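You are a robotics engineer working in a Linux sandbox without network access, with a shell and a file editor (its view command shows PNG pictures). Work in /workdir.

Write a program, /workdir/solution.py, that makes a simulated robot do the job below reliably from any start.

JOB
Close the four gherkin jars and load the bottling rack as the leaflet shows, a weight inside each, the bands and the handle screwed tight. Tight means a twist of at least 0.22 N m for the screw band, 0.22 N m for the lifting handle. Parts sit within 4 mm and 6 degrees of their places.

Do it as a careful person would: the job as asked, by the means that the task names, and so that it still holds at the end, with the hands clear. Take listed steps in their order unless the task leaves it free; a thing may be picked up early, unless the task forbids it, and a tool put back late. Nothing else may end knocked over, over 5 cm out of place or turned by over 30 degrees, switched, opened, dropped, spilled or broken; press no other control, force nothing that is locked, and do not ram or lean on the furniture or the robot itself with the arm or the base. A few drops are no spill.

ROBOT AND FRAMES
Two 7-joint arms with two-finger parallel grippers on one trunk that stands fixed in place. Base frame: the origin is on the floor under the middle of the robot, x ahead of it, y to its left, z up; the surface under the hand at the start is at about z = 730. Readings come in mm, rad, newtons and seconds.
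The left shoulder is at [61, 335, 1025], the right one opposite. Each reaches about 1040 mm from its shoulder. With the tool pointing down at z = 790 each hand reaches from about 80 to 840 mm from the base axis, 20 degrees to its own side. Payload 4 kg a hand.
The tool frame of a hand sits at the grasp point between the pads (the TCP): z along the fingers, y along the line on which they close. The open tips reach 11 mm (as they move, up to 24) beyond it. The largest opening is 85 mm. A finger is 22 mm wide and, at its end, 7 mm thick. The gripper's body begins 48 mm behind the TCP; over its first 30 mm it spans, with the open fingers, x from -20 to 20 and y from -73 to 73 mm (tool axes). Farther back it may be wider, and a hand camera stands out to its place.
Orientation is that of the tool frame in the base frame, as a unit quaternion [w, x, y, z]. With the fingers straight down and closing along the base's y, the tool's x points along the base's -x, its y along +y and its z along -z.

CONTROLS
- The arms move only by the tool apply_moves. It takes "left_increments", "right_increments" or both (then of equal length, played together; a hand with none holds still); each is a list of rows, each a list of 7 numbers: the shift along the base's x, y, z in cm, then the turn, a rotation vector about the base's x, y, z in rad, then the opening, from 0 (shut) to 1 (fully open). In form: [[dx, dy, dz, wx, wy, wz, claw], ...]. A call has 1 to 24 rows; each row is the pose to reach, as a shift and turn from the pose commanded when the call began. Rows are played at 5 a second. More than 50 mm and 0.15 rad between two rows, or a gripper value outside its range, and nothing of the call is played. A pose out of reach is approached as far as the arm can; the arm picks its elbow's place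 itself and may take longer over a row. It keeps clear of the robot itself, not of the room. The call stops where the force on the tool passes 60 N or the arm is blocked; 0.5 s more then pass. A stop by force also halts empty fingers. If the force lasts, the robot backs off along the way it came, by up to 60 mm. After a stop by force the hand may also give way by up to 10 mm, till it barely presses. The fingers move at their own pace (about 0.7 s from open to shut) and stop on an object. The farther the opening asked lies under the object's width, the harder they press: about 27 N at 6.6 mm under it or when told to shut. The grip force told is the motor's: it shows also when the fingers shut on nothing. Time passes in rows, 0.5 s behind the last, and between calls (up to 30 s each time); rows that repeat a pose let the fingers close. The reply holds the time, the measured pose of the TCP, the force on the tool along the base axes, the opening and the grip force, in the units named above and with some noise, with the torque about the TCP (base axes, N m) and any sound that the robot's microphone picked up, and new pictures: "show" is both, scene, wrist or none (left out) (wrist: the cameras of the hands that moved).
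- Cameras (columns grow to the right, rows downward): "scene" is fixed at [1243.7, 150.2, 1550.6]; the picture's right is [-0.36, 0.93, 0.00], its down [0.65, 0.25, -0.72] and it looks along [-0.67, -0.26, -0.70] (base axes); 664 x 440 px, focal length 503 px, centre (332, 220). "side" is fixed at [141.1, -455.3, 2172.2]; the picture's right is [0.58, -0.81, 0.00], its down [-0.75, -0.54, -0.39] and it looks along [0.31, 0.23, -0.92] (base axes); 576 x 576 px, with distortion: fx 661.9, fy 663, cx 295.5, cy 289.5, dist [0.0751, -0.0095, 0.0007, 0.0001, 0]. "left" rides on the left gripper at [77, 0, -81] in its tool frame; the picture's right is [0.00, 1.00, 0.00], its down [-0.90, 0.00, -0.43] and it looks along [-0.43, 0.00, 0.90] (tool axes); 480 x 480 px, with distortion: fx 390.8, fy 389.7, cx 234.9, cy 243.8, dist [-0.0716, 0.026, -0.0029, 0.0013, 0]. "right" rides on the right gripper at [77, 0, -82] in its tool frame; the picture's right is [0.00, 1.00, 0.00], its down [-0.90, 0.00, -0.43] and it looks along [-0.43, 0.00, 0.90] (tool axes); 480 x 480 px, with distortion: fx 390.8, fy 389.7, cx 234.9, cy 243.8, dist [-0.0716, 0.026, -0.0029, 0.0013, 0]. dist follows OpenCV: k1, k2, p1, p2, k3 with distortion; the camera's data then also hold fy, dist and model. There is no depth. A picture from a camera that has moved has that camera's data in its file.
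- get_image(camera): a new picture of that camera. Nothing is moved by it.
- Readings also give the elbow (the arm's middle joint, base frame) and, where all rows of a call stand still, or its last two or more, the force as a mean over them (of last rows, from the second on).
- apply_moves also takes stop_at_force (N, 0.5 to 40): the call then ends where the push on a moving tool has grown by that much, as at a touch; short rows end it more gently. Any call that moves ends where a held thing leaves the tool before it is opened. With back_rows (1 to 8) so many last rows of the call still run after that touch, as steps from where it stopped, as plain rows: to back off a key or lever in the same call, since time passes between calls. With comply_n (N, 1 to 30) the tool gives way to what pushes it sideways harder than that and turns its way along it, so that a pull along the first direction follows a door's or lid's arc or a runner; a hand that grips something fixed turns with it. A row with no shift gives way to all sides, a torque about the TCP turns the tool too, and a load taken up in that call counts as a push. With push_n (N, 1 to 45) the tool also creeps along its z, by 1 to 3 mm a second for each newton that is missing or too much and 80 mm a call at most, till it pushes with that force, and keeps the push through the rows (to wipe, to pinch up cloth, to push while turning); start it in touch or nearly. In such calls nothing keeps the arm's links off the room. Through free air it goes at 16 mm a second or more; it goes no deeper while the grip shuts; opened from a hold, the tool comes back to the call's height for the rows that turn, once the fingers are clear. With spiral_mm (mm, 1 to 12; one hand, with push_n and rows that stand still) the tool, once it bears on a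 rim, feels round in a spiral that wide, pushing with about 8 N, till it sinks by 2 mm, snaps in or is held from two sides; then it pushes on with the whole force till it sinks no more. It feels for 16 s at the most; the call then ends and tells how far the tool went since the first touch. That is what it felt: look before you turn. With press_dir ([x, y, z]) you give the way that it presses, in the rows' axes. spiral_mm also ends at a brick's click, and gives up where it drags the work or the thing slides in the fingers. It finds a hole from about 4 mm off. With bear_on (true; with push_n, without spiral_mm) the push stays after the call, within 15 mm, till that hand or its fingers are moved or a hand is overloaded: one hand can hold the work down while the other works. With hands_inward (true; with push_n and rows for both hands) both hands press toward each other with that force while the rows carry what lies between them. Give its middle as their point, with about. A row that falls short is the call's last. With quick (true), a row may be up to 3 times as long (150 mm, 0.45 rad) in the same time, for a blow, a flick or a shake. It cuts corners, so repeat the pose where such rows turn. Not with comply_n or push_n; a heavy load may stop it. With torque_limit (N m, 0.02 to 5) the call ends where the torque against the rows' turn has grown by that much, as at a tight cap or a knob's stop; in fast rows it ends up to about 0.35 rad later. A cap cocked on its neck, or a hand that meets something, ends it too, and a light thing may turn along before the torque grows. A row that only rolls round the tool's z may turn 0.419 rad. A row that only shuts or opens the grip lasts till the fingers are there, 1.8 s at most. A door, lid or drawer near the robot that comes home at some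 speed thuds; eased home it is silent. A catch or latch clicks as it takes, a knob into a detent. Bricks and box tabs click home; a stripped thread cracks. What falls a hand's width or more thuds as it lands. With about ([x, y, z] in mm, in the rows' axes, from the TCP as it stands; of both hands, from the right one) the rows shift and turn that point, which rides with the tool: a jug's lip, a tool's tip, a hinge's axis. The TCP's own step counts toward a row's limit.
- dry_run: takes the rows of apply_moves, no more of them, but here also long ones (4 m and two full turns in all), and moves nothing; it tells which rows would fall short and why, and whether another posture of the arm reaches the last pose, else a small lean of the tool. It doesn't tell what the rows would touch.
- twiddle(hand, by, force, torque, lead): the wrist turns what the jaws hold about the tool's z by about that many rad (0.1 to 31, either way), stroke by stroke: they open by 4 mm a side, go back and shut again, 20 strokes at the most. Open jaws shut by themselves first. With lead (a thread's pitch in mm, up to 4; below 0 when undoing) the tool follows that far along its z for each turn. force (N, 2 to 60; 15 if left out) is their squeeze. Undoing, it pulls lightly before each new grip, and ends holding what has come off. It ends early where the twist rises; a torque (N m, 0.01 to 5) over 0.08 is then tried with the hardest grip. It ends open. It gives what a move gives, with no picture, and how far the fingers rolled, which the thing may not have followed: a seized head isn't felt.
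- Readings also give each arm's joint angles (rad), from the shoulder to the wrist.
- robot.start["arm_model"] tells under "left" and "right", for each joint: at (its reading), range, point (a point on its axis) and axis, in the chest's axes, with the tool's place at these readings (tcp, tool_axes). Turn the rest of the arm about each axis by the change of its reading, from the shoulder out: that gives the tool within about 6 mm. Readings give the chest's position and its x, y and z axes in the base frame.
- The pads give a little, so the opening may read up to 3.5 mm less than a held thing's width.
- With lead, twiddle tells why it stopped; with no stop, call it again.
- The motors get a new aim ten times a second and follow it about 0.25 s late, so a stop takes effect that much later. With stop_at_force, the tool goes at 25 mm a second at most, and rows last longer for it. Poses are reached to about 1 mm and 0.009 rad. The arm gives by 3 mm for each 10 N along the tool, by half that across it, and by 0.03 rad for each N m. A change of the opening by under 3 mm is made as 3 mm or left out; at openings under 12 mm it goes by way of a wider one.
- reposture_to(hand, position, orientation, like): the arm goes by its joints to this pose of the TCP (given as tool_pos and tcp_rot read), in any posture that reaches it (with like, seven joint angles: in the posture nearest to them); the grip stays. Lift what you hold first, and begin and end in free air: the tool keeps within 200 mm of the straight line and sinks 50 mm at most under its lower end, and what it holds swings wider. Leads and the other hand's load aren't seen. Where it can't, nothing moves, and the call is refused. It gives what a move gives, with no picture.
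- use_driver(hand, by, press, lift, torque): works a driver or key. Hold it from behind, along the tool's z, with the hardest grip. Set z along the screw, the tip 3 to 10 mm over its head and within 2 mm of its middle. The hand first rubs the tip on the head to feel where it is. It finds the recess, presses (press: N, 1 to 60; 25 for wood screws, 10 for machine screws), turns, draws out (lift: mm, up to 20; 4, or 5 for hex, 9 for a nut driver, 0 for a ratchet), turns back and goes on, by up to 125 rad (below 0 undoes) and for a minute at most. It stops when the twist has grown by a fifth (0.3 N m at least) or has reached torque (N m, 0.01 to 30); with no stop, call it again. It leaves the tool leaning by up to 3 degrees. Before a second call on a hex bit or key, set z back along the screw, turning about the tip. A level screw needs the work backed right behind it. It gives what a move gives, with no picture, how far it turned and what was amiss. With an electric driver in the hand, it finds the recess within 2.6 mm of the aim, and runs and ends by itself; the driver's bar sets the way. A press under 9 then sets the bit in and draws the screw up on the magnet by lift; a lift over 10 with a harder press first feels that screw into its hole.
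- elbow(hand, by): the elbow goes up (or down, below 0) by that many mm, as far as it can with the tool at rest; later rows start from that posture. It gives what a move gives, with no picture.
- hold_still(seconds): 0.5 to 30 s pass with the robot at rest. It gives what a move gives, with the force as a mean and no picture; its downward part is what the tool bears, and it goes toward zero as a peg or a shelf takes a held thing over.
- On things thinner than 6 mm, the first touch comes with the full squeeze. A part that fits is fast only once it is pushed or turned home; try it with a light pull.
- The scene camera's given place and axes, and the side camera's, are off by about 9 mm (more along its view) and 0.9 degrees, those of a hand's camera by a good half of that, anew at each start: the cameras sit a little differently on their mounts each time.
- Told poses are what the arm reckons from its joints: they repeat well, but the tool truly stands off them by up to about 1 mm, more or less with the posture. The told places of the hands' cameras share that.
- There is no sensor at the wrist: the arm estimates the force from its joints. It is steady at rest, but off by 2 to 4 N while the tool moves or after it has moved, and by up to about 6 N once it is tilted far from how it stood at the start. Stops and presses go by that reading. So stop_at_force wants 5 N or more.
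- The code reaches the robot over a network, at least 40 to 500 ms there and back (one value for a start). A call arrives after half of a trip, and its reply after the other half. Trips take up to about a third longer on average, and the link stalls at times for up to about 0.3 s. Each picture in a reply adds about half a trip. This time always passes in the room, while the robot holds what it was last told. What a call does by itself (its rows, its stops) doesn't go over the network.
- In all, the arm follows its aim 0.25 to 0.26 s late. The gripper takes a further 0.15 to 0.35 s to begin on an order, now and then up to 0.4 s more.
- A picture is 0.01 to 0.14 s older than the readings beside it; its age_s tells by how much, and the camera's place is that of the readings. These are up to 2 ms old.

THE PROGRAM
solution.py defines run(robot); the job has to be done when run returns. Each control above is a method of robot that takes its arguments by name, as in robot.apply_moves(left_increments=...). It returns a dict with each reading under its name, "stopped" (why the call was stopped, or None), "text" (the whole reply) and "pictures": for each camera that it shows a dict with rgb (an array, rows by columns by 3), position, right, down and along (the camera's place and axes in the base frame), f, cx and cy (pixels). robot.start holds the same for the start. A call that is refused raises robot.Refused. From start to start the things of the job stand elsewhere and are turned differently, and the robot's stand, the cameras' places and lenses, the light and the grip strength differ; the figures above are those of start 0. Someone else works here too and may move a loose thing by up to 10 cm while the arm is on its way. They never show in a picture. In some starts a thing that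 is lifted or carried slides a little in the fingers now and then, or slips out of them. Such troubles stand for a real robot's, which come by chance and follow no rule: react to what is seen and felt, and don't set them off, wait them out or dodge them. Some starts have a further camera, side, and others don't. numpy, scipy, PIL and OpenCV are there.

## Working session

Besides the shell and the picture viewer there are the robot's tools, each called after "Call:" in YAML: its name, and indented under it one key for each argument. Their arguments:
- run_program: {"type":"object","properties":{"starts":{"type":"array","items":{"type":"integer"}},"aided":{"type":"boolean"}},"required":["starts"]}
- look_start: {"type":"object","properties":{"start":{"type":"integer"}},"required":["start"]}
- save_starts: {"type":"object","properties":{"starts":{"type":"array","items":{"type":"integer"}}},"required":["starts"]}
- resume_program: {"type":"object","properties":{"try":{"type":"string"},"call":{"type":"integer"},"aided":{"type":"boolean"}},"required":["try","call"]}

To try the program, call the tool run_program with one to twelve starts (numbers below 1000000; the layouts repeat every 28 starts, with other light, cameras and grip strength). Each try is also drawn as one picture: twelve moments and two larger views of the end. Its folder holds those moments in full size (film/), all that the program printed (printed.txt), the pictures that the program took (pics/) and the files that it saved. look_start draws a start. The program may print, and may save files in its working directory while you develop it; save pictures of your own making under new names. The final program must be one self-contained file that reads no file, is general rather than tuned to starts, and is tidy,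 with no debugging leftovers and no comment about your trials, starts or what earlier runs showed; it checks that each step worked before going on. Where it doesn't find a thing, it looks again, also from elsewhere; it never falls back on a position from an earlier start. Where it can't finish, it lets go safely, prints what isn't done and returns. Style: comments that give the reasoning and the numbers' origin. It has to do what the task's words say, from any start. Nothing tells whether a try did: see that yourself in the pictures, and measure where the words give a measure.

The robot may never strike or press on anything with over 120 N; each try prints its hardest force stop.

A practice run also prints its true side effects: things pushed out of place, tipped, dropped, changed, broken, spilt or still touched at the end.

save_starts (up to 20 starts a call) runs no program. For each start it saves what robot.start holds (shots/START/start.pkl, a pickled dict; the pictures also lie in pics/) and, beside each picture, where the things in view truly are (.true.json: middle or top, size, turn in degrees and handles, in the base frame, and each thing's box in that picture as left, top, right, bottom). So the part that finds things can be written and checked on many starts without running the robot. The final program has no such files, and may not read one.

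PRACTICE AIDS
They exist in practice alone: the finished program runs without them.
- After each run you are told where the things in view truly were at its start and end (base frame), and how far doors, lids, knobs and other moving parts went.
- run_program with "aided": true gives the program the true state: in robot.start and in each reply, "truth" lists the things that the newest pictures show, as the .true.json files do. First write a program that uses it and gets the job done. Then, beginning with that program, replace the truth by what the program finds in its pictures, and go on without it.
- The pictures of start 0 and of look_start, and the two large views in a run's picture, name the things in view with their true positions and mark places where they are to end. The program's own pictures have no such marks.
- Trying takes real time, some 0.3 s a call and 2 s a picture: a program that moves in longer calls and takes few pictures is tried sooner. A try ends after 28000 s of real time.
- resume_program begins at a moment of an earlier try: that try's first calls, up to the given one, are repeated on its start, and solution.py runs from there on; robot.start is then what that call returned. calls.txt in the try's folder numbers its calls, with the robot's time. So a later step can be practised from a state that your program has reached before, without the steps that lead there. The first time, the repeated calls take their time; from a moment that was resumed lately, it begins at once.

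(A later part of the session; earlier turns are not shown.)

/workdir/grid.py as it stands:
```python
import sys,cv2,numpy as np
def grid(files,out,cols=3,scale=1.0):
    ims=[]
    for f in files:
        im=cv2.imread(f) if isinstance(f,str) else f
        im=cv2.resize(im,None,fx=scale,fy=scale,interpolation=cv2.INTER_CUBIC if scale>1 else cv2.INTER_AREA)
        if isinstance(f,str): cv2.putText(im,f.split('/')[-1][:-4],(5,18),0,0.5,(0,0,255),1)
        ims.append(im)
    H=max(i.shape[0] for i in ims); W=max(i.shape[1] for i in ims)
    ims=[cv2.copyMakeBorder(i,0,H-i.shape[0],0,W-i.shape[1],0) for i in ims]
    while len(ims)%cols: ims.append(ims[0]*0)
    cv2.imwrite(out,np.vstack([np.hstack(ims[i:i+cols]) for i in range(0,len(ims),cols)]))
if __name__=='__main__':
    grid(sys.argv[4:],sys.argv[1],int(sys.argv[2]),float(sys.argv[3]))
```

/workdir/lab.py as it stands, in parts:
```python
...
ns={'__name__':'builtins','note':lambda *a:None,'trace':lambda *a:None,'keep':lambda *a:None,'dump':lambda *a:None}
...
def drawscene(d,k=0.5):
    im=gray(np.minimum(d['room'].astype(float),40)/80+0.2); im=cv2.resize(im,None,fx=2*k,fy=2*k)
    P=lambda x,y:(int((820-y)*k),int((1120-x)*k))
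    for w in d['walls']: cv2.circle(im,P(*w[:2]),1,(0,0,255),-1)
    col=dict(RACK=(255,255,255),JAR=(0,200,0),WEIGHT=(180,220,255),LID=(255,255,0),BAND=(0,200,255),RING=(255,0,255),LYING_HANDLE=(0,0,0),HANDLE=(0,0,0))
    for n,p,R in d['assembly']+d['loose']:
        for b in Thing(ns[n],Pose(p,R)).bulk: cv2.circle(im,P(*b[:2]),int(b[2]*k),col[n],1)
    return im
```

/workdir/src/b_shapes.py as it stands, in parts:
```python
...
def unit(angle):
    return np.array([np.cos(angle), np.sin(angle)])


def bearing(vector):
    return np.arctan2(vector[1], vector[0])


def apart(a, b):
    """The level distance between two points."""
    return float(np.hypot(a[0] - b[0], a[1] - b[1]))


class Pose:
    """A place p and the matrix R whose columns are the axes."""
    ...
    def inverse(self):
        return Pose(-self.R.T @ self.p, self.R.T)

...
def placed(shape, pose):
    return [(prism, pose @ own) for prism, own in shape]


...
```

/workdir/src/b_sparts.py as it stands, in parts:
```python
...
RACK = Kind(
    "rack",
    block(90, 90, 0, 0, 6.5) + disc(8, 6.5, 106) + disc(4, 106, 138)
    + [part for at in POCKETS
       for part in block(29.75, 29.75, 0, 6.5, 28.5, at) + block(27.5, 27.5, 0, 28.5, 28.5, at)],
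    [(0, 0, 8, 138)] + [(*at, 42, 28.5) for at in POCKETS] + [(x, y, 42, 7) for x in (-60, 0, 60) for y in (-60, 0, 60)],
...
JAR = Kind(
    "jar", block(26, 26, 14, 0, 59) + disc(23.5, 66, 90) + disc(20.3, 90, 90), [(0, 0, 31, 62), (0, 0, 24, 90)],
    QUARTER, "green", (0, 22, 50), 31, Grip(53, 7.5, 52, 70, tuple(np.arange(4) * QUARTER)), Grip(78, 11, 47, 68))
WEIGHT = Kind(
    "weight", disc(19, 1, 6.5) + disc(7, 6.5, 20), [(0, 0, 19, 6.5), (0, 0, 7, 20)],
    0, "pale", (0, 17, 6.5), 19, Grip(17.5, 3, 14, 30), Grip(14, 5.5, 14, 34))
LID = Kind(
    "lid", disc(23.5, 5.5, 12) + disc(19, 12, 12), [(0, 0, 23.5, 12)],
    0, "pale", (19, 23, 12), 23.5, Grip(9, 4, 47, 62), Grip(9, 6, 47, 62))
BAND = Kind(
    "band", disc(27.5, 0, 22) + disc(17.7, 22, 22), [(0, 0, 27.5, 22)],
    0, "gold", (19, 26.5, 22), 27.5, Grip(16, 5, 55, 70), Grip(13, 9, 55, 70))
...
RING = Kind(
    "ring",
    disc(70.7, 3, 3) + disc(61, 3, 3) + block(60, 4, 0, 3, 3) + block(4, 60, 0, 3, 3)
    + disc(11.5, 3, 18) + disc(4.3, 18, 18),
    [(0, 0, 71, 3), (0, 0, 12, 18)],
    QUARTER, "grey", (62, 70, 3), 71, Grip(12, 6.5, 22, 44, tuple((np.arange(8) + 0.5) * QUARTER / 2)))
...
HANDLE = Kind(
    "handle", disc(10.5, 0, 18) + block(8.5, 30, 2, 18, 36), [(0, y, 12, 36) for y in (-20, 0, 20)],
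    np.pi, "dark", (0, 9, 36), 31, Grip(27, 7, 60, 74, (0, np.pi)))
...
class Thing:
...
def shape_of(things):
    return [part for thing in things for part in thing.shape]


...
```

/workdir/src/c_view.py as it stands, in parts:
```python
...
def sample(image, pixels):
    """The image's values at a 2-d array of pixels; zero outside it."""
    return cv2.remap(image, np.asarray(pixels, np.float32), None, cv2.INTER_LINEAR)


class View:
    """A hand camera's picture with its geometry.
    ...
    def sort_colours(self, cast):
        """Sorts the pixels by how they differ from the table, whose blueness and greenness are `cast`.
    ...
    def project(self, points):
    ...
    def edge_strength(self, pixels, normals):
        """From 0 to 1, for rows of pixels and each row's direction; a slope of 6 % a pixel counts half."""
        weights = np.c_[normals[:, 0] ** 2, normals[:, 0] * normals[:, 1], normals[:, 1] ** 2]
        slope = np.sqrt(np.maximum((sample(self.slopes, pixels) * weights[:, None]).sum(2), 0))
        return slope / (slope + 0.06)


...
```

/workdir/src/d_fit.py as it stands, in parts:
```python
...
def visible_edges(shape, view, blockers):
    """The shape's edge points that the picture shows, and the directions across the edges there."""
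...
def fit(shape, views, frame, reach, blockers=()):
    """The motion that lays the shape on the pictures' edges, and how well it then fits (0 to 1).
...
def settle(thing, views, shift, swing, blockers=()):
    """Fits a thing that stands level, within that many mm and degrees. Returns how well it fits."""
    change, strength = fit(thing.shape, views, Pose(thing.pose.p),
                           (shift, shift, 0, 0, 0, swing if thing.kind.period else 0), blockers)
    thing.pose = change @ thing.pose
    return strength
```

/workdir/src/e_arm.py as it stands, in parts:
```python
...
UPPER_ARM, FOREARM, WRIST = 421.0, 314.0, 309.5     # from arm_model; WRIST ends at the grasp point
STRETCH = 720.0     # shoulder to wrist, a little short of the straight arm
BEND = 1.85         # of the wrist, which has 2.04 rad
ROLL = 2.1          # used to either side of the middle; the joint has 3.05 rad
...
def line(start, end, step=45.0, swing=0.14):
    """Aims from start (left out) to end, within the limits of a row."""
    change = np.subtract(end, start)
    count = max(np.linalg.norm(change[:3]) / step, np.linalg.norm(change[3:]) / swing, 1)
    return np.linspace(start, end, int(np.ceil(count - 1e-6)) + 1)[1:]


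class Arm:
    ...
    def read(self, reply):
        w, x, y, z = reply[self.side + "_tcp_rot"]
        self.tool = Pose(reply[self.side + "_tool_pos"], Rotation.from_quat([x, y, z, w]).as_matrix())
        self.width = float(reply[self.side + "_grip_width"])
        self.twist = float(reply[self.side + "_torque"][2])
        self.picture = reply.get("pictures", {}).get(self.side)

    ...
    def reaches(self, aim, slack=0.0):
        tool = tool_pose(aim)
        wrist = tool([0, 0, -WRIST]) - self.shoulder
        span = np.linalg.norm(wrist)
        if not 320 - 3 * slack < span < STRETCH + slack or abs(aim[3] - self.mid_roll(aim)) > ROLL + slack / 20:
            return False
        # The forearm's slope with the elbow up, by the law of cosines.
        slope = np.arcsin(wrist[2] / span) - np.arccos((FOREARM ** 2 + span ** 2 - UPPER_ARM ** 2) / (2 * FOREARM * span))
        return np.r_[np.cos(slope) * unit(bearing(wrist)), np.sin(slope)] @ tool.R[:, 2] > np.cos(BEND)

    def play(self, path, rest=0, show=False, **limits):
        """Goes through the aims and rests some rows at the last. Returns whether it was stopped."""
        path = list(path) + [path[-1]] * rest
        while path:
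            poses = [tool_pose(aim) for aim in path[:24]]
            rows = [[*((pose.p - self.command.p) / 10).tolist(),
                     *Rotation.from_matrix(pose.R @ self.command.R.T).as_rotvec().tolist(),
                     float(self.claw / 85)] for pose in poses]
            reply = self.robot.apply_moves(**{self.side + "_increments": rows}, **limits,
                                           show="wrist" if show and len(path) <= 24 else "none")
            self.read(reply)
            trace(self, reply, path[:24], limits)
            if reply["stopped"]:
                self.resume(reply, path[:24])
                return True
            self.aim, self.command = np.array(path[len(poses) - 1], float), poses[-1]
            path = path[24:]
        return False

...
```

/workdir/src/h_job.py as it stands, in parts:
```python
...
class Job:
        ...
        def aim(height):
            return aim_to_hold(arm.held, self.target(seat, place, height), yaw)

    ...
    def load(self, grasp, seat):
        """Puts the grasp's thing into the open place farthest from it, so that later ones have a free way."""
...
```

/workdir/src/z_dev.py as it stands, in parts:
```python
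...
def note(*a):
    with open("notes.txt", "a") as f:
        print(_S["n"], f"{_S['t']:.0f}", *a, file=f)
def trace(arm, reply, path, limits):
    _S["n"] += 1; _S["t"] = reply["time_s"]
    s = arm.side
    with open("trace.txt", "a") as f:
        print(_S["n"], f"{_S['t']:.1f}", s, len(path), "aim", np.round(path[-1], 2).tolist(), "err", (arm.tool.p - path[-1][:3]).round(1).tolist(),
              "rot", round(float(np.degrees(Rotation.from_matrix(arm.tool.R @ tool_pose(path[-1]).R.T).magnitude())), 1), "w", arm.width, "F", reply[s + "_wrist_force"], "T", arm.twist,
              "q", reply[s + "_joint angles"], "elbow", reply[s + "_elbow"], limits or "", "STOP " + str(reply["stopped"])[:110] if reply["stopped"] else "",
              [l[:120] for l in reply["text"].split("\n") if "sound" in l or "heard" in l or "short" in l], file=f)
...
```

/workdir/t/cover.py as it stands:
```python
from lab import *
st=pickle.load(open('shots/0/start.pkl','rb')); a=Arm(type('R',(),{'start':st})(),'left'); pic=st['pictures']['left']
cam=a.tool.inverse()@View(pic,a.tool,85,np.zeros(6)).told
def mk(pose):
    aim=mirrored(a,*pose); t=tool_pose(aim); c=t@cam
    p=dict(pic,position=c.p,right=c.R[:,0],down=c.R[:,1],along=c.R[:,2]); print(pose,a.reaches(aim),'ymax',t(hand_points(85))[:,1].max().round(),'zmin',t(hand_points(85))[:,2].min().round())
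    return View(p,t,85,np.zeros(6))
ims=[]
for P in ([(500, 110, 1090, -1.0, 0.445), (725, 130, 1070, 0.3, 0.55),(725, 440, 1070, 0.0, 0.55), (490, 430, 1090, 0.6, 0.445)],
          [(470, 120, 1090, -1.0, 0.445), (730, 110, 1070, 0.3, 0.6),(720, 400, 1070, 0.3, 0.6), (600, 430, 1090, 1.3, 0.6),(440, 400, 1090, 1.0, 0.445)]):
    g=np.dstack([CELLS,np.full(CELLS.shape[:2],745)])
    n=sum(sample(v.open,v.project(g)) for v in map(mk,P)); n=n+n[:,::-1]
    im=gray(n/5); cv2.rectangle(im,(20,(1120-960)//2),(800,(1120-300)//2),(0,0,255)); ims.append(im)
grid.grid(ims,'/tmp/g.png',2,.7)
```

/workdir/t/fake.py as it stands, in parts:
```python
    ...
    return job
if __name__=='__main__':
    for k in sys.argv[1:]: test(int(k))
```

```bash
cd /workdir; sed -n '127,131p;156,160p' runs/014_start0/trace.txt | cut -c1-420; echo; sed -n '47,53p;166,172p;185,188p' runs/014_start1/trace.txt | cut -c1-420; ls runs/014_start1/pics | head -50 | tr '\n' ' '
```

```text
127 381.4 right 5 aim [400.0, -440.0, 1020.0, -3.44, 0.0] err [-0.3, 0.3, -0.7] rot 0.5 w 85.1 F [0.7, 1.0, 1.6] T -0.06 q [1.82, -0.279, 1.944, 1.815, 0.274, 1.23, -0.25] elbow [101.0, -433.9, 1431.0]   []
128 393.5 right 24 aim [360.95, 110.5, 819.48, -2.09, 0.0] err [11.3, -153.0, 39.5] rot 21.1 w 30.4 F [-0.6, 1.0, 1.9] T -0.18 q [3.06, -1.121, 1.6, 1.89, 1.148, 1.401, -1.087] elbow [436.0, -349.1, 1213.9]   ['right hand out of reach, approached as far as the arm can: row 17 (row 17: joint 1 at its end (1 is at the shoulder); sh']
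129 394.4 right 2 aim [360.95, 110.5, 819.48, -2.09, 0.0] err [10.8, -153.5, 39.4] rot 21.1 w 30.4 F [-0.4, 0.8, 1.9] T -0.2 q [3.06, -1.119, 1.604, 1.892, 1.147, 1.4, -1.087] elbow [435.1, -349.0, 1215.0]   []
130 395.8 right 2 aim [360.95, 110.5, 819.48, -2.09, 0.0] err [10.8, -153.5, 39.4] rot 21.1 w 38.4 F [-0.6, 1.0, 1.7] T -0.21 q [3.06, -1.117, 1.604, 1.892, 1.147, 1.4, -1.087] elbow [435.1, -349.0, 1215.0]   []
131 397.2 right 4 aim [371.7, -43.0, 930.0, -2.46, 0.0] err [0.5, 0.2, 0.2] rot 0.2 w 38.4 F [0.6, 0.4, -1.0] T -0.16 q [3.039, -1.018, 1.499, 1.791, 1.016, 1.511, -1.014] elbow [413.9, -355.1, 1252.0]   []
156 472.9 right 11 aim [400.0, -440.0, 1020.0, -3.44, 0.0] err [-7.1, -0.2, -0.2] rot 2.3 w 85.1 F [0.0, 1.3, 2.2] T -0.37 q [1.784, -0.822, 1.285, 1.826, 0.766, 1.585, -0.857] elbow [133.9, -625.0, 1315.9]   []
157 489.4 right 24 aim [407.16, 49.37, 858.71, -2.81, 0.0] err [50.9, -77.6, 48.8] rot 4.5 w 30.1 F [-0.1, 1.0, 1.6] T -0.11 q [3.061, -1.087, 1.628, 1.566, 1.075, 1.503, -1.199] elbow [429.1, -347.0, 1226.0]   ['right hand out of reach, approached as far as the arm can: row 21 (row 21: joint 1 at its end (1 is at the shoulder); sh']
158 490.2 right 6 aim [361.25, 109.9, 819.48, -2.72, 0.0] err [97.0, -138.4, 88.1] rot 9.1 w 30.1 F [-0.1, 0.7, 1.4] T -0.12 q [3.061, -1.086, 1.628, 1.566, 1.075, 1.503, -1.197] elbow [429.0, -348.0, 1226.1]   ['right hand out of reach, approached as far as the arm can: row 1 (row 1: joint 1 at its end (1 is at the shoulder); shor']
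159 491.6 right 2 aim [361.25, 109.9, 819.48, -2.72, 0.0] err [97.0, -138.4, 88.1] rot 9.1 w 38.1 F [0.1, 1.0, 1.5] T -0.13 q [3.061, -1.086, 1.628, 1.566, 1.075, 1.503, -1.197] elbow [429.0, -348.0, 1226.1]   []
160 492.4 right 2 aim [458.3, -28.5, 930.0, -2.88, -0.0] err [0.0, 0.2, -20.5] rot 1.3 w 38.1 F [-0.4, 0.4, 1.1] T -0.21 q [3.061, -1.084, 1.627, 1.562, 1.072, 1.506, -1.196] elbow [428.9, -347.9, 1228.0]   ['right hand out of reach, approached as far as the arm can: row 1 (row 1: joint 1 at its end (1 is at the shoulder); shor']

47 151.1 right 8 aim [793.34, -83.35, 835.81, -2.81, 0.42] err [0.2, -0.9, -0.5] rot 0.3 w 50.3 F [0.5, -0.6, 2.7] T 0.01 q [0.248, 1.035, -0.183, 0.955, 0.222, 0.747, -0.112] elbow [411.0, -247.0, 1241.0] {'stop_at_force': 8.0}  []
48 152.9 right 2 aim [793.34, -83.35, 835.81, -2.81, 0.42] err [0.4, 0.2, 0.4] rot 0.3 w 15.6 F [2.1, 1.5, 1.0] T -0.06 q [0.248, 1.037, -0.187, 0.944, 0.218, 0.757, -0.108] elbow [412.0, -247.0, 1240.0]   []
49 154.8 right 7 aim [793.34, -83.35, 853.81, -2.81, 0.42] err [-2.2, -1.4, -17.0] rot 1.2 w 15.6 F [3.3, 0.6, -8.8] T -0.27 q [0.246, 1.04, -0.19, 0.927, 0.215, 0.791, -0.103] elbow [413.0, -247.1, 1239.0]   []
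50 158.9 right 18 aim [564.19, -2.01, 847.81, -2.81, 0.42] err [7.1, -1.7, 1.9] rot 0.3 w 0.0 F [2.9, -1.8, 2.4] T 0.17 q [0.641, 0.67, 0.023, 1.684, 0.272, 0.393, -0.525] elbow [272.9, -178.0, 1353.9]  STOP stopped in row 18 (right hand): the held thing left the tool; the commanded pose is now the measured one []
51 160.2 right 2 aim [571.3, -3.7, 849.7, -2.81, 0.42] err [0.2, 0.0, 0.0] rot 0.0 w 8.0 F [3.6, -1.7, 2.5] T 0.11 q [0.641, 0.672, 0.023, 1.682, 0.272, 0.394, -0.524] elbow [272.9, -178.0, 1353.9]   []
52 161.8 right 5 aim [571.5, -3.7, 930.0, -2.81, 0.42] err [-0.6, 0.2, -0.4] rot 0.2 w 8.0 F [1.6, 0.2, 1.5] T 0.08 q [0.607, 0.552, -0.028, 1.593, 0.237, 0.604, -0.466] elbow [243.9, -207.9, 1383.0]   []
53 167.4 right 20 aim [400.0, -440.0, 1020.0, -3.44, 0.0] err [-0.7, 0.3, 0.2] rot 0.3 w 84.8 F [2.7, 1.3, 1.4] T -0.05 q [-0.161, 0.145, 0.183, 1.789, -0.031, 1.208, 0.052] elbow [120.0, -345.1, 1441.1]   []
166 524.6 left 20 aim [621.05, 139.48, 819.48, 2.3, 0.0] err [-5.4, 0.7, 0.3] rot 1.9 w 29.9 F [0.4, 0.0, -0.7] T -0.05 q [2.918, -1.26, 1.801, 1.264, 1.178, 1.463, -0.12] elbow [452.1, 404.9, 1159.0]   []
167 527.4 left 5 aim [621.19, 140.38, 768.98, 2.3, 0.0] err [-0.7, 0.1, 0.2] rot 0.4 w 29.9 F [1.4, 0.1, -0.3] T -0.11 q [2.918, -1.321, 1.852, 1.311, 1.251, 1.367, -0.176] elbow [459.0, 407.1, 1133.9] {'stop_at_force': 8.0}  []
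168 528.8 left 2 aim [621.19, 140.38, 768.98, 2.3, 0.0] err [-0.7, 0.1, 0.2] rot 0.4 w 13.9 F [1.1, 0.3, -0.4] T -0.1 q [2.918, -1.321, 1.852, 1.311, 1.251, 1.367, -0.176] elbow [459.0, 407.0, 1135.0]   []
169 530.9 left 21 aim [632.58, -43.49, 880.2, 4.51, 0.0] err [28.2, 148.7, -16.5] rot 100.3 w 13.9 F [0.3, 0.1, -1.5] T -0.03 q [3.063, -1.34, 1.576, 0.965, 1.377, 1.695, -0.513] elbow [468.0, 349.8, 1127.0]   ['left hand out of reach, approached as far as the arm can: row 6 (row 6: joint 1 at its end (1 is at the shoulder); short']
170 532.0 left 10 aim [559.62, -160.59, 784.2, 3.46, 0.0] err [100.1, 265.7, 83.4] rot 40.7 w 13.9 F [-0.2, -0.6, -1.7] T -0.21 q [3.058, -1.333, 1.573, 0.979, 1.374, 1.693, -0.513] elbow [467.2, 352.0, 1130.0]   ['left hand out of reach, approached as far as the arm can: row 2 (row 2: joint 1 at its end (1 is at the shoulder); short']
171 533.3 left 2 aim [559.62, -160.59, 784.2, 3.46, 0.0] err [100.0, 265.6, 83.4] rot 40.7 w 21.6 F [-0.2, -0.5, -1.4] T -0.2 q [3.058, -1.333, 1.574, 0.977, 1.374, 1.693, -0.513] elbow [467.2, 352.0, 1130.0]   []
172 534.1 left 4 aim [659.6, 105.0, 930.0, 2.75, 0.01] err [0.1, 1.2, -54.1] rot 0.2 w 21.6 F [0.6, -0.2, -0.4] T -0.15 q [3.06, -1.321, 1.571, 0.967, 1.367, 1.703, -0.504] elbow [466.0, 352.0, 1135.1]   ['left hand out of reach, approached as far as the arm can: row 1 (row 1: joint 1 at its end (1 is at the shoulder); short']
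185 571.7 right 5 aim [400.0, -440.0, 1020.0, -3.44, 0.0] err [-0.2, -0.6, -0.9] rot 0.3 w 85.2 F [1.6, 1.3, 2.6] T -0.06 q [0.777, 0.422, 1.531, 1.817, -0.438, 1.328, 0.56] elbow [195.0, -212.8, 1406.1]   []
186 583.9 left 22 aim [659.33, 108.06, 819.48, 3.77, 0.0] err [0.6, 1.3, -54.4] rot 0.3 w 29.9 F [0.3, 0.9, -1.0] T -0.14 q [3.033, -1.424, 1.745, 1.058, 1.354, 1.496, -1.555] elbow [474.0, 362.0, 1092.9]   []
187 585.3 left 2 aim [659.33, 108.06, 819.48, 3.77, 0.0] err [0.6, 1.3, -54.3] rot 0.4 w 38.1 F [0.7, 1.0, -1.3] T -0.16 q [3.033, -1.422, 1.745, 1.058, 1.353, 1.494, -1.562] elbow [474.0, 362.0, 1092.9]   []
188 587.3 left 9 aim [659.9, 109.4, 930.0, 3.78, -0.0] err [0.8, 1.5, -41.3] rot 0.5 w 38.1 F [0.3, 0.7, -1.6] T -0.26 q [3.058, -1.262, 1.663, 0.948, 1.269, 1.67, -1.501] elbow [459.1, 350.8, 1158.9]   ['left hand out of reach, approached as far as the arm can: row 7 (row 7: joint 1 at its end (1 is at the shoulder); short']
000_left.json 000_left.png 000_right.json 000_right.png 000_scene.json 000_scene.png 000_side.json 000_side.png 007_left.json 007_left.png 008_left.json 008_left.png 010_left.json 010_left.png 011_left.json 011_left.png 013_left.json 013_left.png 014_left.json 014_left.png 015_left.json 015_left.png 017_left.json 017_left.png 020_right.json 020_right.png 022_right.json 022_right.png 023_right.json 023_right.png 025_right.json 025_right.png 026_right.json 026_right.png 027_right.json 027_right.png 029_right.json 029_right.png 030_right.json 030_right.png 033_right.json 033_right.png 042_right.json 042_right.png 043_right.json 043_right.png 052_right.json 052_right.png 054_left.json 054_left.png 
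```

```bash
cd /workdir; cat > t/q.py <<'EOF'
import sys,re
for side in ('left','right'):
    print(side,end=': ')
    last=None
    for l in open(sys.argv[1]+'/trace.txt'):
        w=l.split()
        if w[2]!=side: continue
        q=eval(re.search(r' q (\[.*?\])',l).group(1)); e=eval(re.search(r'elbow (\[.*?\])',l).group(1))
        if last is None or abs(q[2]-last)>float(sys.argv[2]): print(f"{w[0]}:({q[0]:.1f},{q[1]:.1f},{q[2]:.1f};y{e[1]:.0f})",end=' '); last=q[2]
    print()
EOF
python3 t/q.py runs/014_start1 0.3
cat >> lab.py <<'EOF'
def loadviews(run):
    out={}; f=open(f'/workdir/runs/{run}/views.pkl','rb')
    while True:
        try: d=pickle.load(f)
        except EOFError: return out
        out[d['n']]=d
def mkthing(e): return Thing(ns[e[0]],Pose(e[1],e[2]))
def getview(run,n,V=None):
    d=(V or loadviews(run))[n]
    fs=sorted(glob.glob(f"/workdir/runs/{run}/pics/*_{d['side']}.json"))
    fs=[f for f in fs if abs(int(os.path.basename(f).split('_')[0])-n)<40 and np.allclose(json.load(open(f)).get('position',[0,0,0]),d['pic']['position'],atol=.06)]
    f=min(fs,key=lambda f:abs(int(os.path.basename(f).split('_')[0])-n))
    v=View(dict(d['pic'],rgb=cv2.imread(f[:-4]+'png')[...,::-1]),Pose(d['p'],d['R']),d['width'],d['mount'])
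    if d['cast'] is not None: v.sort_colours(d['cast'])
    v.d=d; return v
def overlay(v,shapes,k=1.5,blockers=(),crop=None):
    im=cv2.resize(np.clip(v.rgb[...,::-1]*(110/np.median(v.rgb))**.6,0,255).astype(np.uint8),None,fx=k,fy=k,interpolation=cv2.INTER_CUBIC)
    for sh,col,bl in shapes:
        for p in v.project(visible_edges(sh,v,bl)[0]): cv2.circle(im,tuple(np.round((p+.5)*k-.5).astype(int).tolist()),1,col,-1)
    return im
def heldshape(v):
    h=v.d['held']; k=[x for x in (RACK,JAR,WEIGHT,LID,BAND,RING,HANDLE) if x.name==h[0]][0]
    return k,placed(k.shape,v.tool@Pose(h[1],h[2]))
def show(run,ns_,k=1.0,cols=3):
    V=loadviews(run); ims=[]
    for n in ns_:
        v=getview(run,n,V); st=v.d['state']; sh=[]
        held=heldshape(v)[1] if v.d['held'] else []
        if st:
            sh.append((shape_of(map(mkthing,st['assembly'])),(0,255,0),held))
            if not held: sh.append((shape_of(map(mkthing,st['loose'])),(255,0,255),[]))
        if held: sh.append((held,(0,0,255),[]))
        im=overlay(v,sh,k); cv2.putText(im,str(n),(5,20),0,.7,(0,0,255),2); ims.append(im)
    grid.grid(ims,'/tmp/g.png',cols)
EOF
python3 -c "
from lab import *
show('014_start0',[36,80,87,90],1.5,2)"
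```

```text
left: 3:(-0.4,0.2,-0.2;y362) 5:(-0.2,0.3,-0.5;y360) 6:(0.5,0.6,0.1;y229) 8:(0.5,0.6,0.7;y224) 11:(0.2,0.3,0.1;y315) 12:(-0.2,0.6,-0.4;y388) 13:(-0.2,0.1,0.1;y349) 55:(0.7,0.6,0.5;y173) 57:(0.4,0.8,0.9;y223) 66:(0.5,0.4,0.4;y254) 67:(0.7,0.7,0.8;y166) 69:(1.0,0.8,1.6;y91) 70:(1.7,0.5,2.1;y140) 71:(0.7,0.3,1.3;y258) 94:(0.5,1.1,0.9;y149) 131:(0.7,0.3,1.4;y241) 132:(2.3,-0.4,1.8;y440) 133:(3.1,-0.6,2.3;y334) 155:(3.1,-1.0,1.6;y346) 157:(2.8,-0.9,2.1;y421) 159:(1.8,-0.7,1.4;y605) 166:(2.9,-1.3,1.8;y405) 173:(1.9,-1.1,1.2;y678) 175:(2.8,-1.1,1.5;y441) 178:(2.0,-0.7,1.1;y572) 186:(3.0,-1.4,1.7;y362) 189:(1.9,-1.1,1.2;y674) 
right: 1:(-0.4,0.1,-0.2;y-358) 14:(-0.2,0.3,-0.5;y-359) 15:(0.5,0.6,0.1;y-228) 17:(0.5,0.6,0.7;y-223) 20:(0.2,0.3,0.1;y-314) 21:(-0.2,0.6,-0.4;y-388) 22:(-0.2,0.1,0.1;y-349) 23:(0.5,0.6,-0.2;y-214) 53:(-0.2,0.1,0.2;y-345) 61:(0.8,0.6,0.5;y-166) 63:(0.4,0.8,0.9;y-216) 72:(0.5,0.4,0.4;y-255) 73:(0.7,0.7,0.8;y-168) 75:(1.0,0.8,1.6;y-93) 76:(1.7,0.5,2.1;y-136) 77:(0.7,0.3,1.3;y-257) 78:(0.8,1.0,0.8;y-88) 89:(0.7,1.0,0.5;y-116) 93:(0.7,0.3,1.3;y-260) 141:(0.8,1.0,1.9;y-75) 143:(0.7,0.4,1.4;y-236) 144:(0.8,0.7,0.8;y-140) 147:(0.9,1.2,1.1;y-41) 162:(0.6,0.9,1.4;y-145) 164:(1.0,0.8,1.9;y-78) 165:(0.7,0.3,1.3;y-252) 180:(0.8,0.4,0.9;y-206) 181:(0.9,0.7,1.2;y-105) 183:(1.0,1.0,1.9;y-40) 184:(1.5,0.7,2.3;y-49) 185:(0.8,0.4,1.5;y-213) 
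```

View /tmp/g.png

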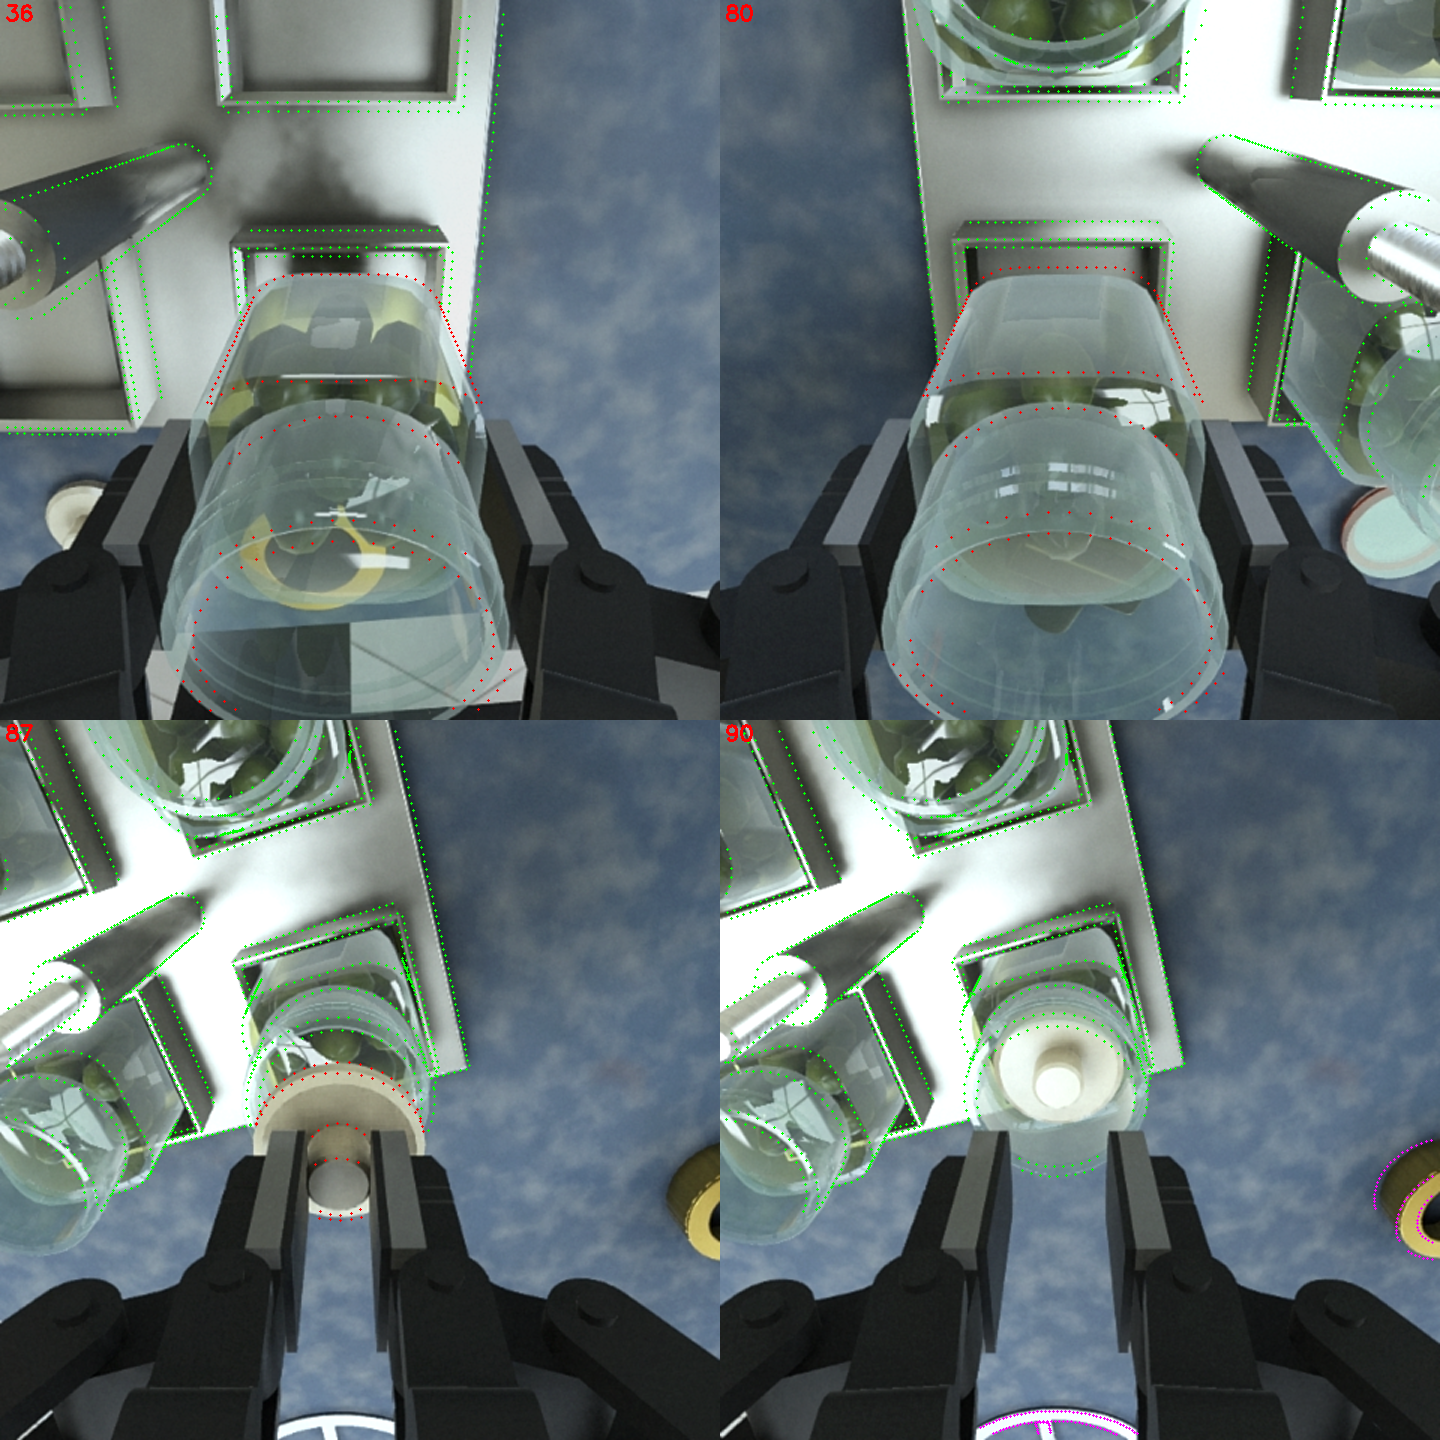

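```bash
cd /workdir; cat > t/rz.py <<'EOF'
from lab import *
def rzmap(v,pose,rs,zs,near=None):
    a=np.linspace(0,2*np.pi,90,endpoint=False); out=np.zeros((len(zs),len(rs))); cnt=out.copy()
    eye=pose.inverse()(v.eye)
    for i,z in enumerate(zs):
        P=np.stack([np.outer(np.cos(a),rs),np.outer(np.sin(a),rs),np.full((len(a),len(rs)),z)],-1)
        px=v.project(pose(P)); m=len(rs)//2
        al=np.roll(px[:,m],-1,0)-np.roll(px[:,m],1,0); n=al[:,::-1]*(1,-1)/np.linalg.norm(al,axis=1,keepdims=True)
        ok=sample(v.open,px)==1
        out[i]=(v.edge_strength(px,n)*ok).sum(0); cnt[i]=ok.sum(0)
    return out,cnt
def collect(runs,name):
    for run in runs:
        V=loadviews(run); notes=open(f'runs/{run}/notes.txt').read().splitlines()
        for l in notes:
            w=l.split()
            if w[2] in('look','load') and w[3]==name and int(w[0]) in V:
                v=getview(run,int(w[0]),V)
                if w[2]=='load':
                    k,sh=heldshape(v); pose=v.tool@Pose(*v.d['held'][1:]); ch,_=fit(sh,[v],v.tool,(3,3,0,0,0,0)); yield 'load',v,ch@pose
                else:
                    t=min(map(mkthing,v.d['state']['loose']),key=lambda t:apart(t.pose.p,v.tool.p)+1000*(t.kind.name!=name)); settle(t,[v],6,10); yield 'look',v,t.pose
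def plot(maps,rs,zs,k):
    ims=[]
    for o,c in maps:
        m=o/np.maximum(c,1); m=(m-m.min())/(m.max()-m.min()); im=cv2.applyColorMap((m[::-1]*255).astype(np.uint8),cv2.COLORMAP_VIRIDIS); im=cv2.resize(im,None,fx=k,fy=k,interpolation=cv2.INTER_CUBIC)
        for j,r in enumerate(rs):
            if abs(r-round(r))<1e-6 and round(r)%2==0: cv2.putText(im,str(round(r)),(int(j*k),12),0,.35,(255,255,255),1); cv2.line(im,(int((j+.5)*k),14),(int((j+.5)*k),20),(255,255,255))
        for i,z in enumerate(zs[::-1]):
            if abs(z-round(z))<1e-6 and round(z)%4==0: cv2.putText(im,str(round(z)),(0,int((i+.5)*k)+4),0,.35,(255,255,255),1)
        ims.append(im)
        mx=ndimage.maximum_filter(m,9)==m; pk=sorted([(round((o/np.maximum(c,1))[i,j],2),rs[j].round(2),zs[i].round(2)) for i,j in np.argwhere(mx)],reverse=True)[:6]; print([tuple(map(float,p)) for p in pk])
    return ims
if __name__=='__main__':
    name=sys.argv[1]; r0,r1,z0,z1=map(float,sys.argv[2:6]); rs=np.arange(r0,r1,.25); zs=np.arange(z0,z1,.25); acc={}
    for tag,v,pose in collect(sys.argv[6:],name):
        o,c=rzmap(v,pose,rs,zs); a=acc.setdefault(tag,[0,0]); a[0]=a[0]+o; a[1]=a[1]+c
    print(list(acc)); grid.grid(plot(list(acc.values()),rs,zs,4),'/tmp/g.png',2)
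EOF
python3 t/rz.py jar 16 30 54 96 014_start0 014_start1
```

```text
['look', 'load']
[(0.6, 23.5, 90.0), (0.57, 21.75, 93.5), (0.56, 22.25, 56.5), (0.54, 20.75, 91.25), (0.52, 23.5, 62.25), (0.49, 26.75, 59.0)]
[(0.48, 23.5, 61.25), (0.44, 22.25, 90.75), (0.41, 22.5, 59.0), (0.39, 26.0, 95.25), (0.39, 20.5, 88.5), (0.38, 23.75, 89.25)]
```

View /tmp/g.png

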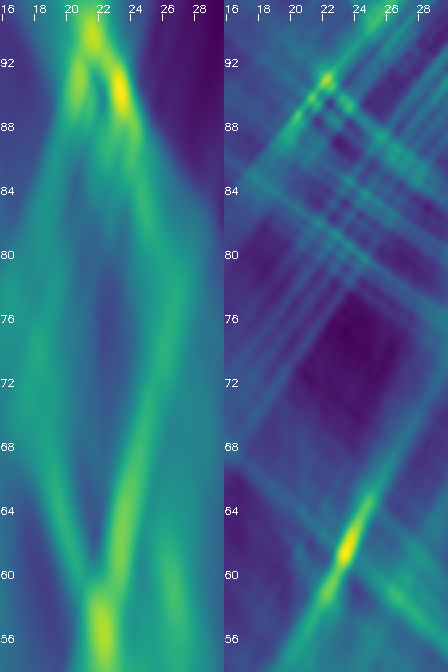

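```bash
cd /workdir; sed -n '26,30p' runs/014_start0/trace.txt | cut -c1-130; sed -n '80,85p' runs/014_start1/trace.txt | cut -c1-130; sed -i 's/for P in (.*$/for P in ([(520, 110, 1070, -1.6, 0.445), (730, 110, 1070, 0.3, 0.6),(720, 400, 1070, 0.3, 0.6), (610, 430, 1090, 1.3, 0.6),(480, 400, 1070, 1.7, 0.445)],/; s/^          \[(470, 120.*/          [(540, 130, 1070, -1.75, 0.55), (730, 110, 1070, 0.3, 0.6),(720, 400, 1070, 0.3, 0.6), (610, 430, 1090, 1.3, 0.6),(490, 380, 1070, 1.75, 0.5)]):/' t/cover.py; python3 - <<'EOF'
s=open('/workdir/src/e_arm.py').read()
i=s.index("        # The forearm's slope"); j=s.index("    def play(")
s=s[:i]+'''        # The slopes of upper arm and forearm with the elbow up, by the law of cosines.
        upper, fore = (np.arcsin(wrist[2] / span) + sign * np.arccos((own ** 2 + span ** 2 - other ** 2) / (2 * own * span))
                       for sign, own, other in ((1, UPPER_ARM, FOREARM), (-1, FOREARM, UPPER_ARM)))
        forearm = np.r_[np.cos(fore) * unit(bearing(wrist)), np.sin(fore)]
        return upper < STEEP + slack / 200 and forearm @ tool.R[:, 2] > np.cos(BEND)

    def raise_elbow(self):
        """The elbow drifts sideways over many moves; left so, it would run the shoulder into its stop."""
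        if abs(self.swivel) > 0.35:
            self.read(self.robot.elbow(hand=self.side, by=200))
            note("elbow", self.side, self.swivel, (self.tool.p - self.aim[:3]).round(1))

'''+s[j:]
s=s.replace('''BEND = 1.85''','''STEEP = 1.3         # the upper arm's slope; near upright, the shoulder's joints spin against each other
BEND = 1.85''')
s=s.replace('''        self.picture = reply''','''        self.swivel = float(reply[self.side + "_joint angles"][2])
        self.picture = reply''')
open('/workdir/src/e_arm.py','w').write(s)
EOF
python3 t/cover.py
```

```text
26 93.3 right 7 aim [516.91, -120.06, 851.45, -2.65, 0.0] err [0.3, -0.7, -0.5] rot 0.4 w 15.7 F [-0.3, 0.6, -15.2] T -0.06 q [0.1
27 94.5 right 3 aim [510.0, -80.0, 845.45, -2.65, 0.0] err [0.7, 0.3, -0.2] rot 0.4 w 15.7 F [0.6, -0.8, -13.7] T -0.12 q [0.218, 
28 96.0 right 4 aim [510.0, -80.0, 830.45, -2.65, 0.0] err [1.3, -0.7, 8.7] rot 0.3 w 15.7 F [-0.2, 0.4, -9.1] T -0.1 q [0.22, 0.7
29 98.3 right 2 aim [510.0, -80.0, 839.11, -2.65, 0.0] err [0.8, 0.3, -1.2] rot 0.3 w 50.6 F [0.0, 0.8, 2.0] T -0.09 q [0.223, 0.7
30 100.5 right 8 aim [510.8, -79.7, 947.9, -2.65, 0.0] err [0.1, -0.7, 0.4] rot 0.0 w 50.6 F [-0.8, 0.8, -0.5] T -0.06 q [0.202, 0
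80 266.4 right 2 aim [622.27, -11.74, 833.45, -2.85, 0.0] err [0.0, 0.2, -0.5] rot 0.3 w 15.6 F [2.0, 0.9, 1.8] T -0.25 q [0.806, 
81 268.3 right 7 aim [622.27, -11.74, 851.45, -2.85, 0.0] err [-0.1, -0.2, -6.6] rot 0.5 w 15.6 F [-0.5, -1.6, -11.9] T -0.11 q [0
82 269.7 right 4 aim [570.0, 0.0, 845.45, -2.85, 0.0] err [2.1, -1.9, -2.7] rot 0.7 w 15.6 F [2.7, -0.4, -9.4] T 0.12 q [0.93, 0.9
83 271.2 right 4 aim [570.0, 0.0, 830.45, -2.85, 0.0] err [2.1, -2.0, 12.3] rot 0.6 w 15.6 F [0.3, -3.7, -2.2] T 0.05 q [0.925, 0.
84 273.2 right 2 aim [570.0, 0.0, 842.73, -2.85, 0.0] err [2.1, -2.0, -0.1] rot 0.6 w 50.3 F [3.0, -0.2, 2.2] T -0.09 q [0.925, 0.
85 275.3 right 8 aim [572.1, -2.0, 952.6, -2.85, 0.0] err [-2.5, 2.1, -0.2] rot 0.5 w 50.3 F [2.2, 0.3, 0.2] T -0.02 q [0.902, 0.8
(520, 110, 1070, -1.6, 0.445) True ymax 290.0 zmin 1055.0
(730, 110, 1070, 0.3, 0.6) True ymax 186.0 zmin 1055.0
(720, 400, 1070, 0.3, 0.6) True ymax 469.0 zmin 1055.0
(610, 430, 1090, 1.3, 0.6) True ymax 469.0 zmin 1075.0
(480, 400, 1070, 1.7, 0.445) True ymax 458.0 zmin 1055.0
(540, 130, 1070, -1.75, 0.55) True ymax 328.0 zmin 1055.0
(730, 110, 1070, 0.3, 0.6) True ymax 186.0 zmin 1055.0
(720, 400, 1070, 0.3, 0.6) True ymax 469.0 zmin 1055.0
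(610, 430, 1090, 1.3, 0.6) True ymax 469.0 zmin 1075.0
(490, 380, 1070, 1.75, 0.5) True ymax 432.0 zmin 1055.0
```

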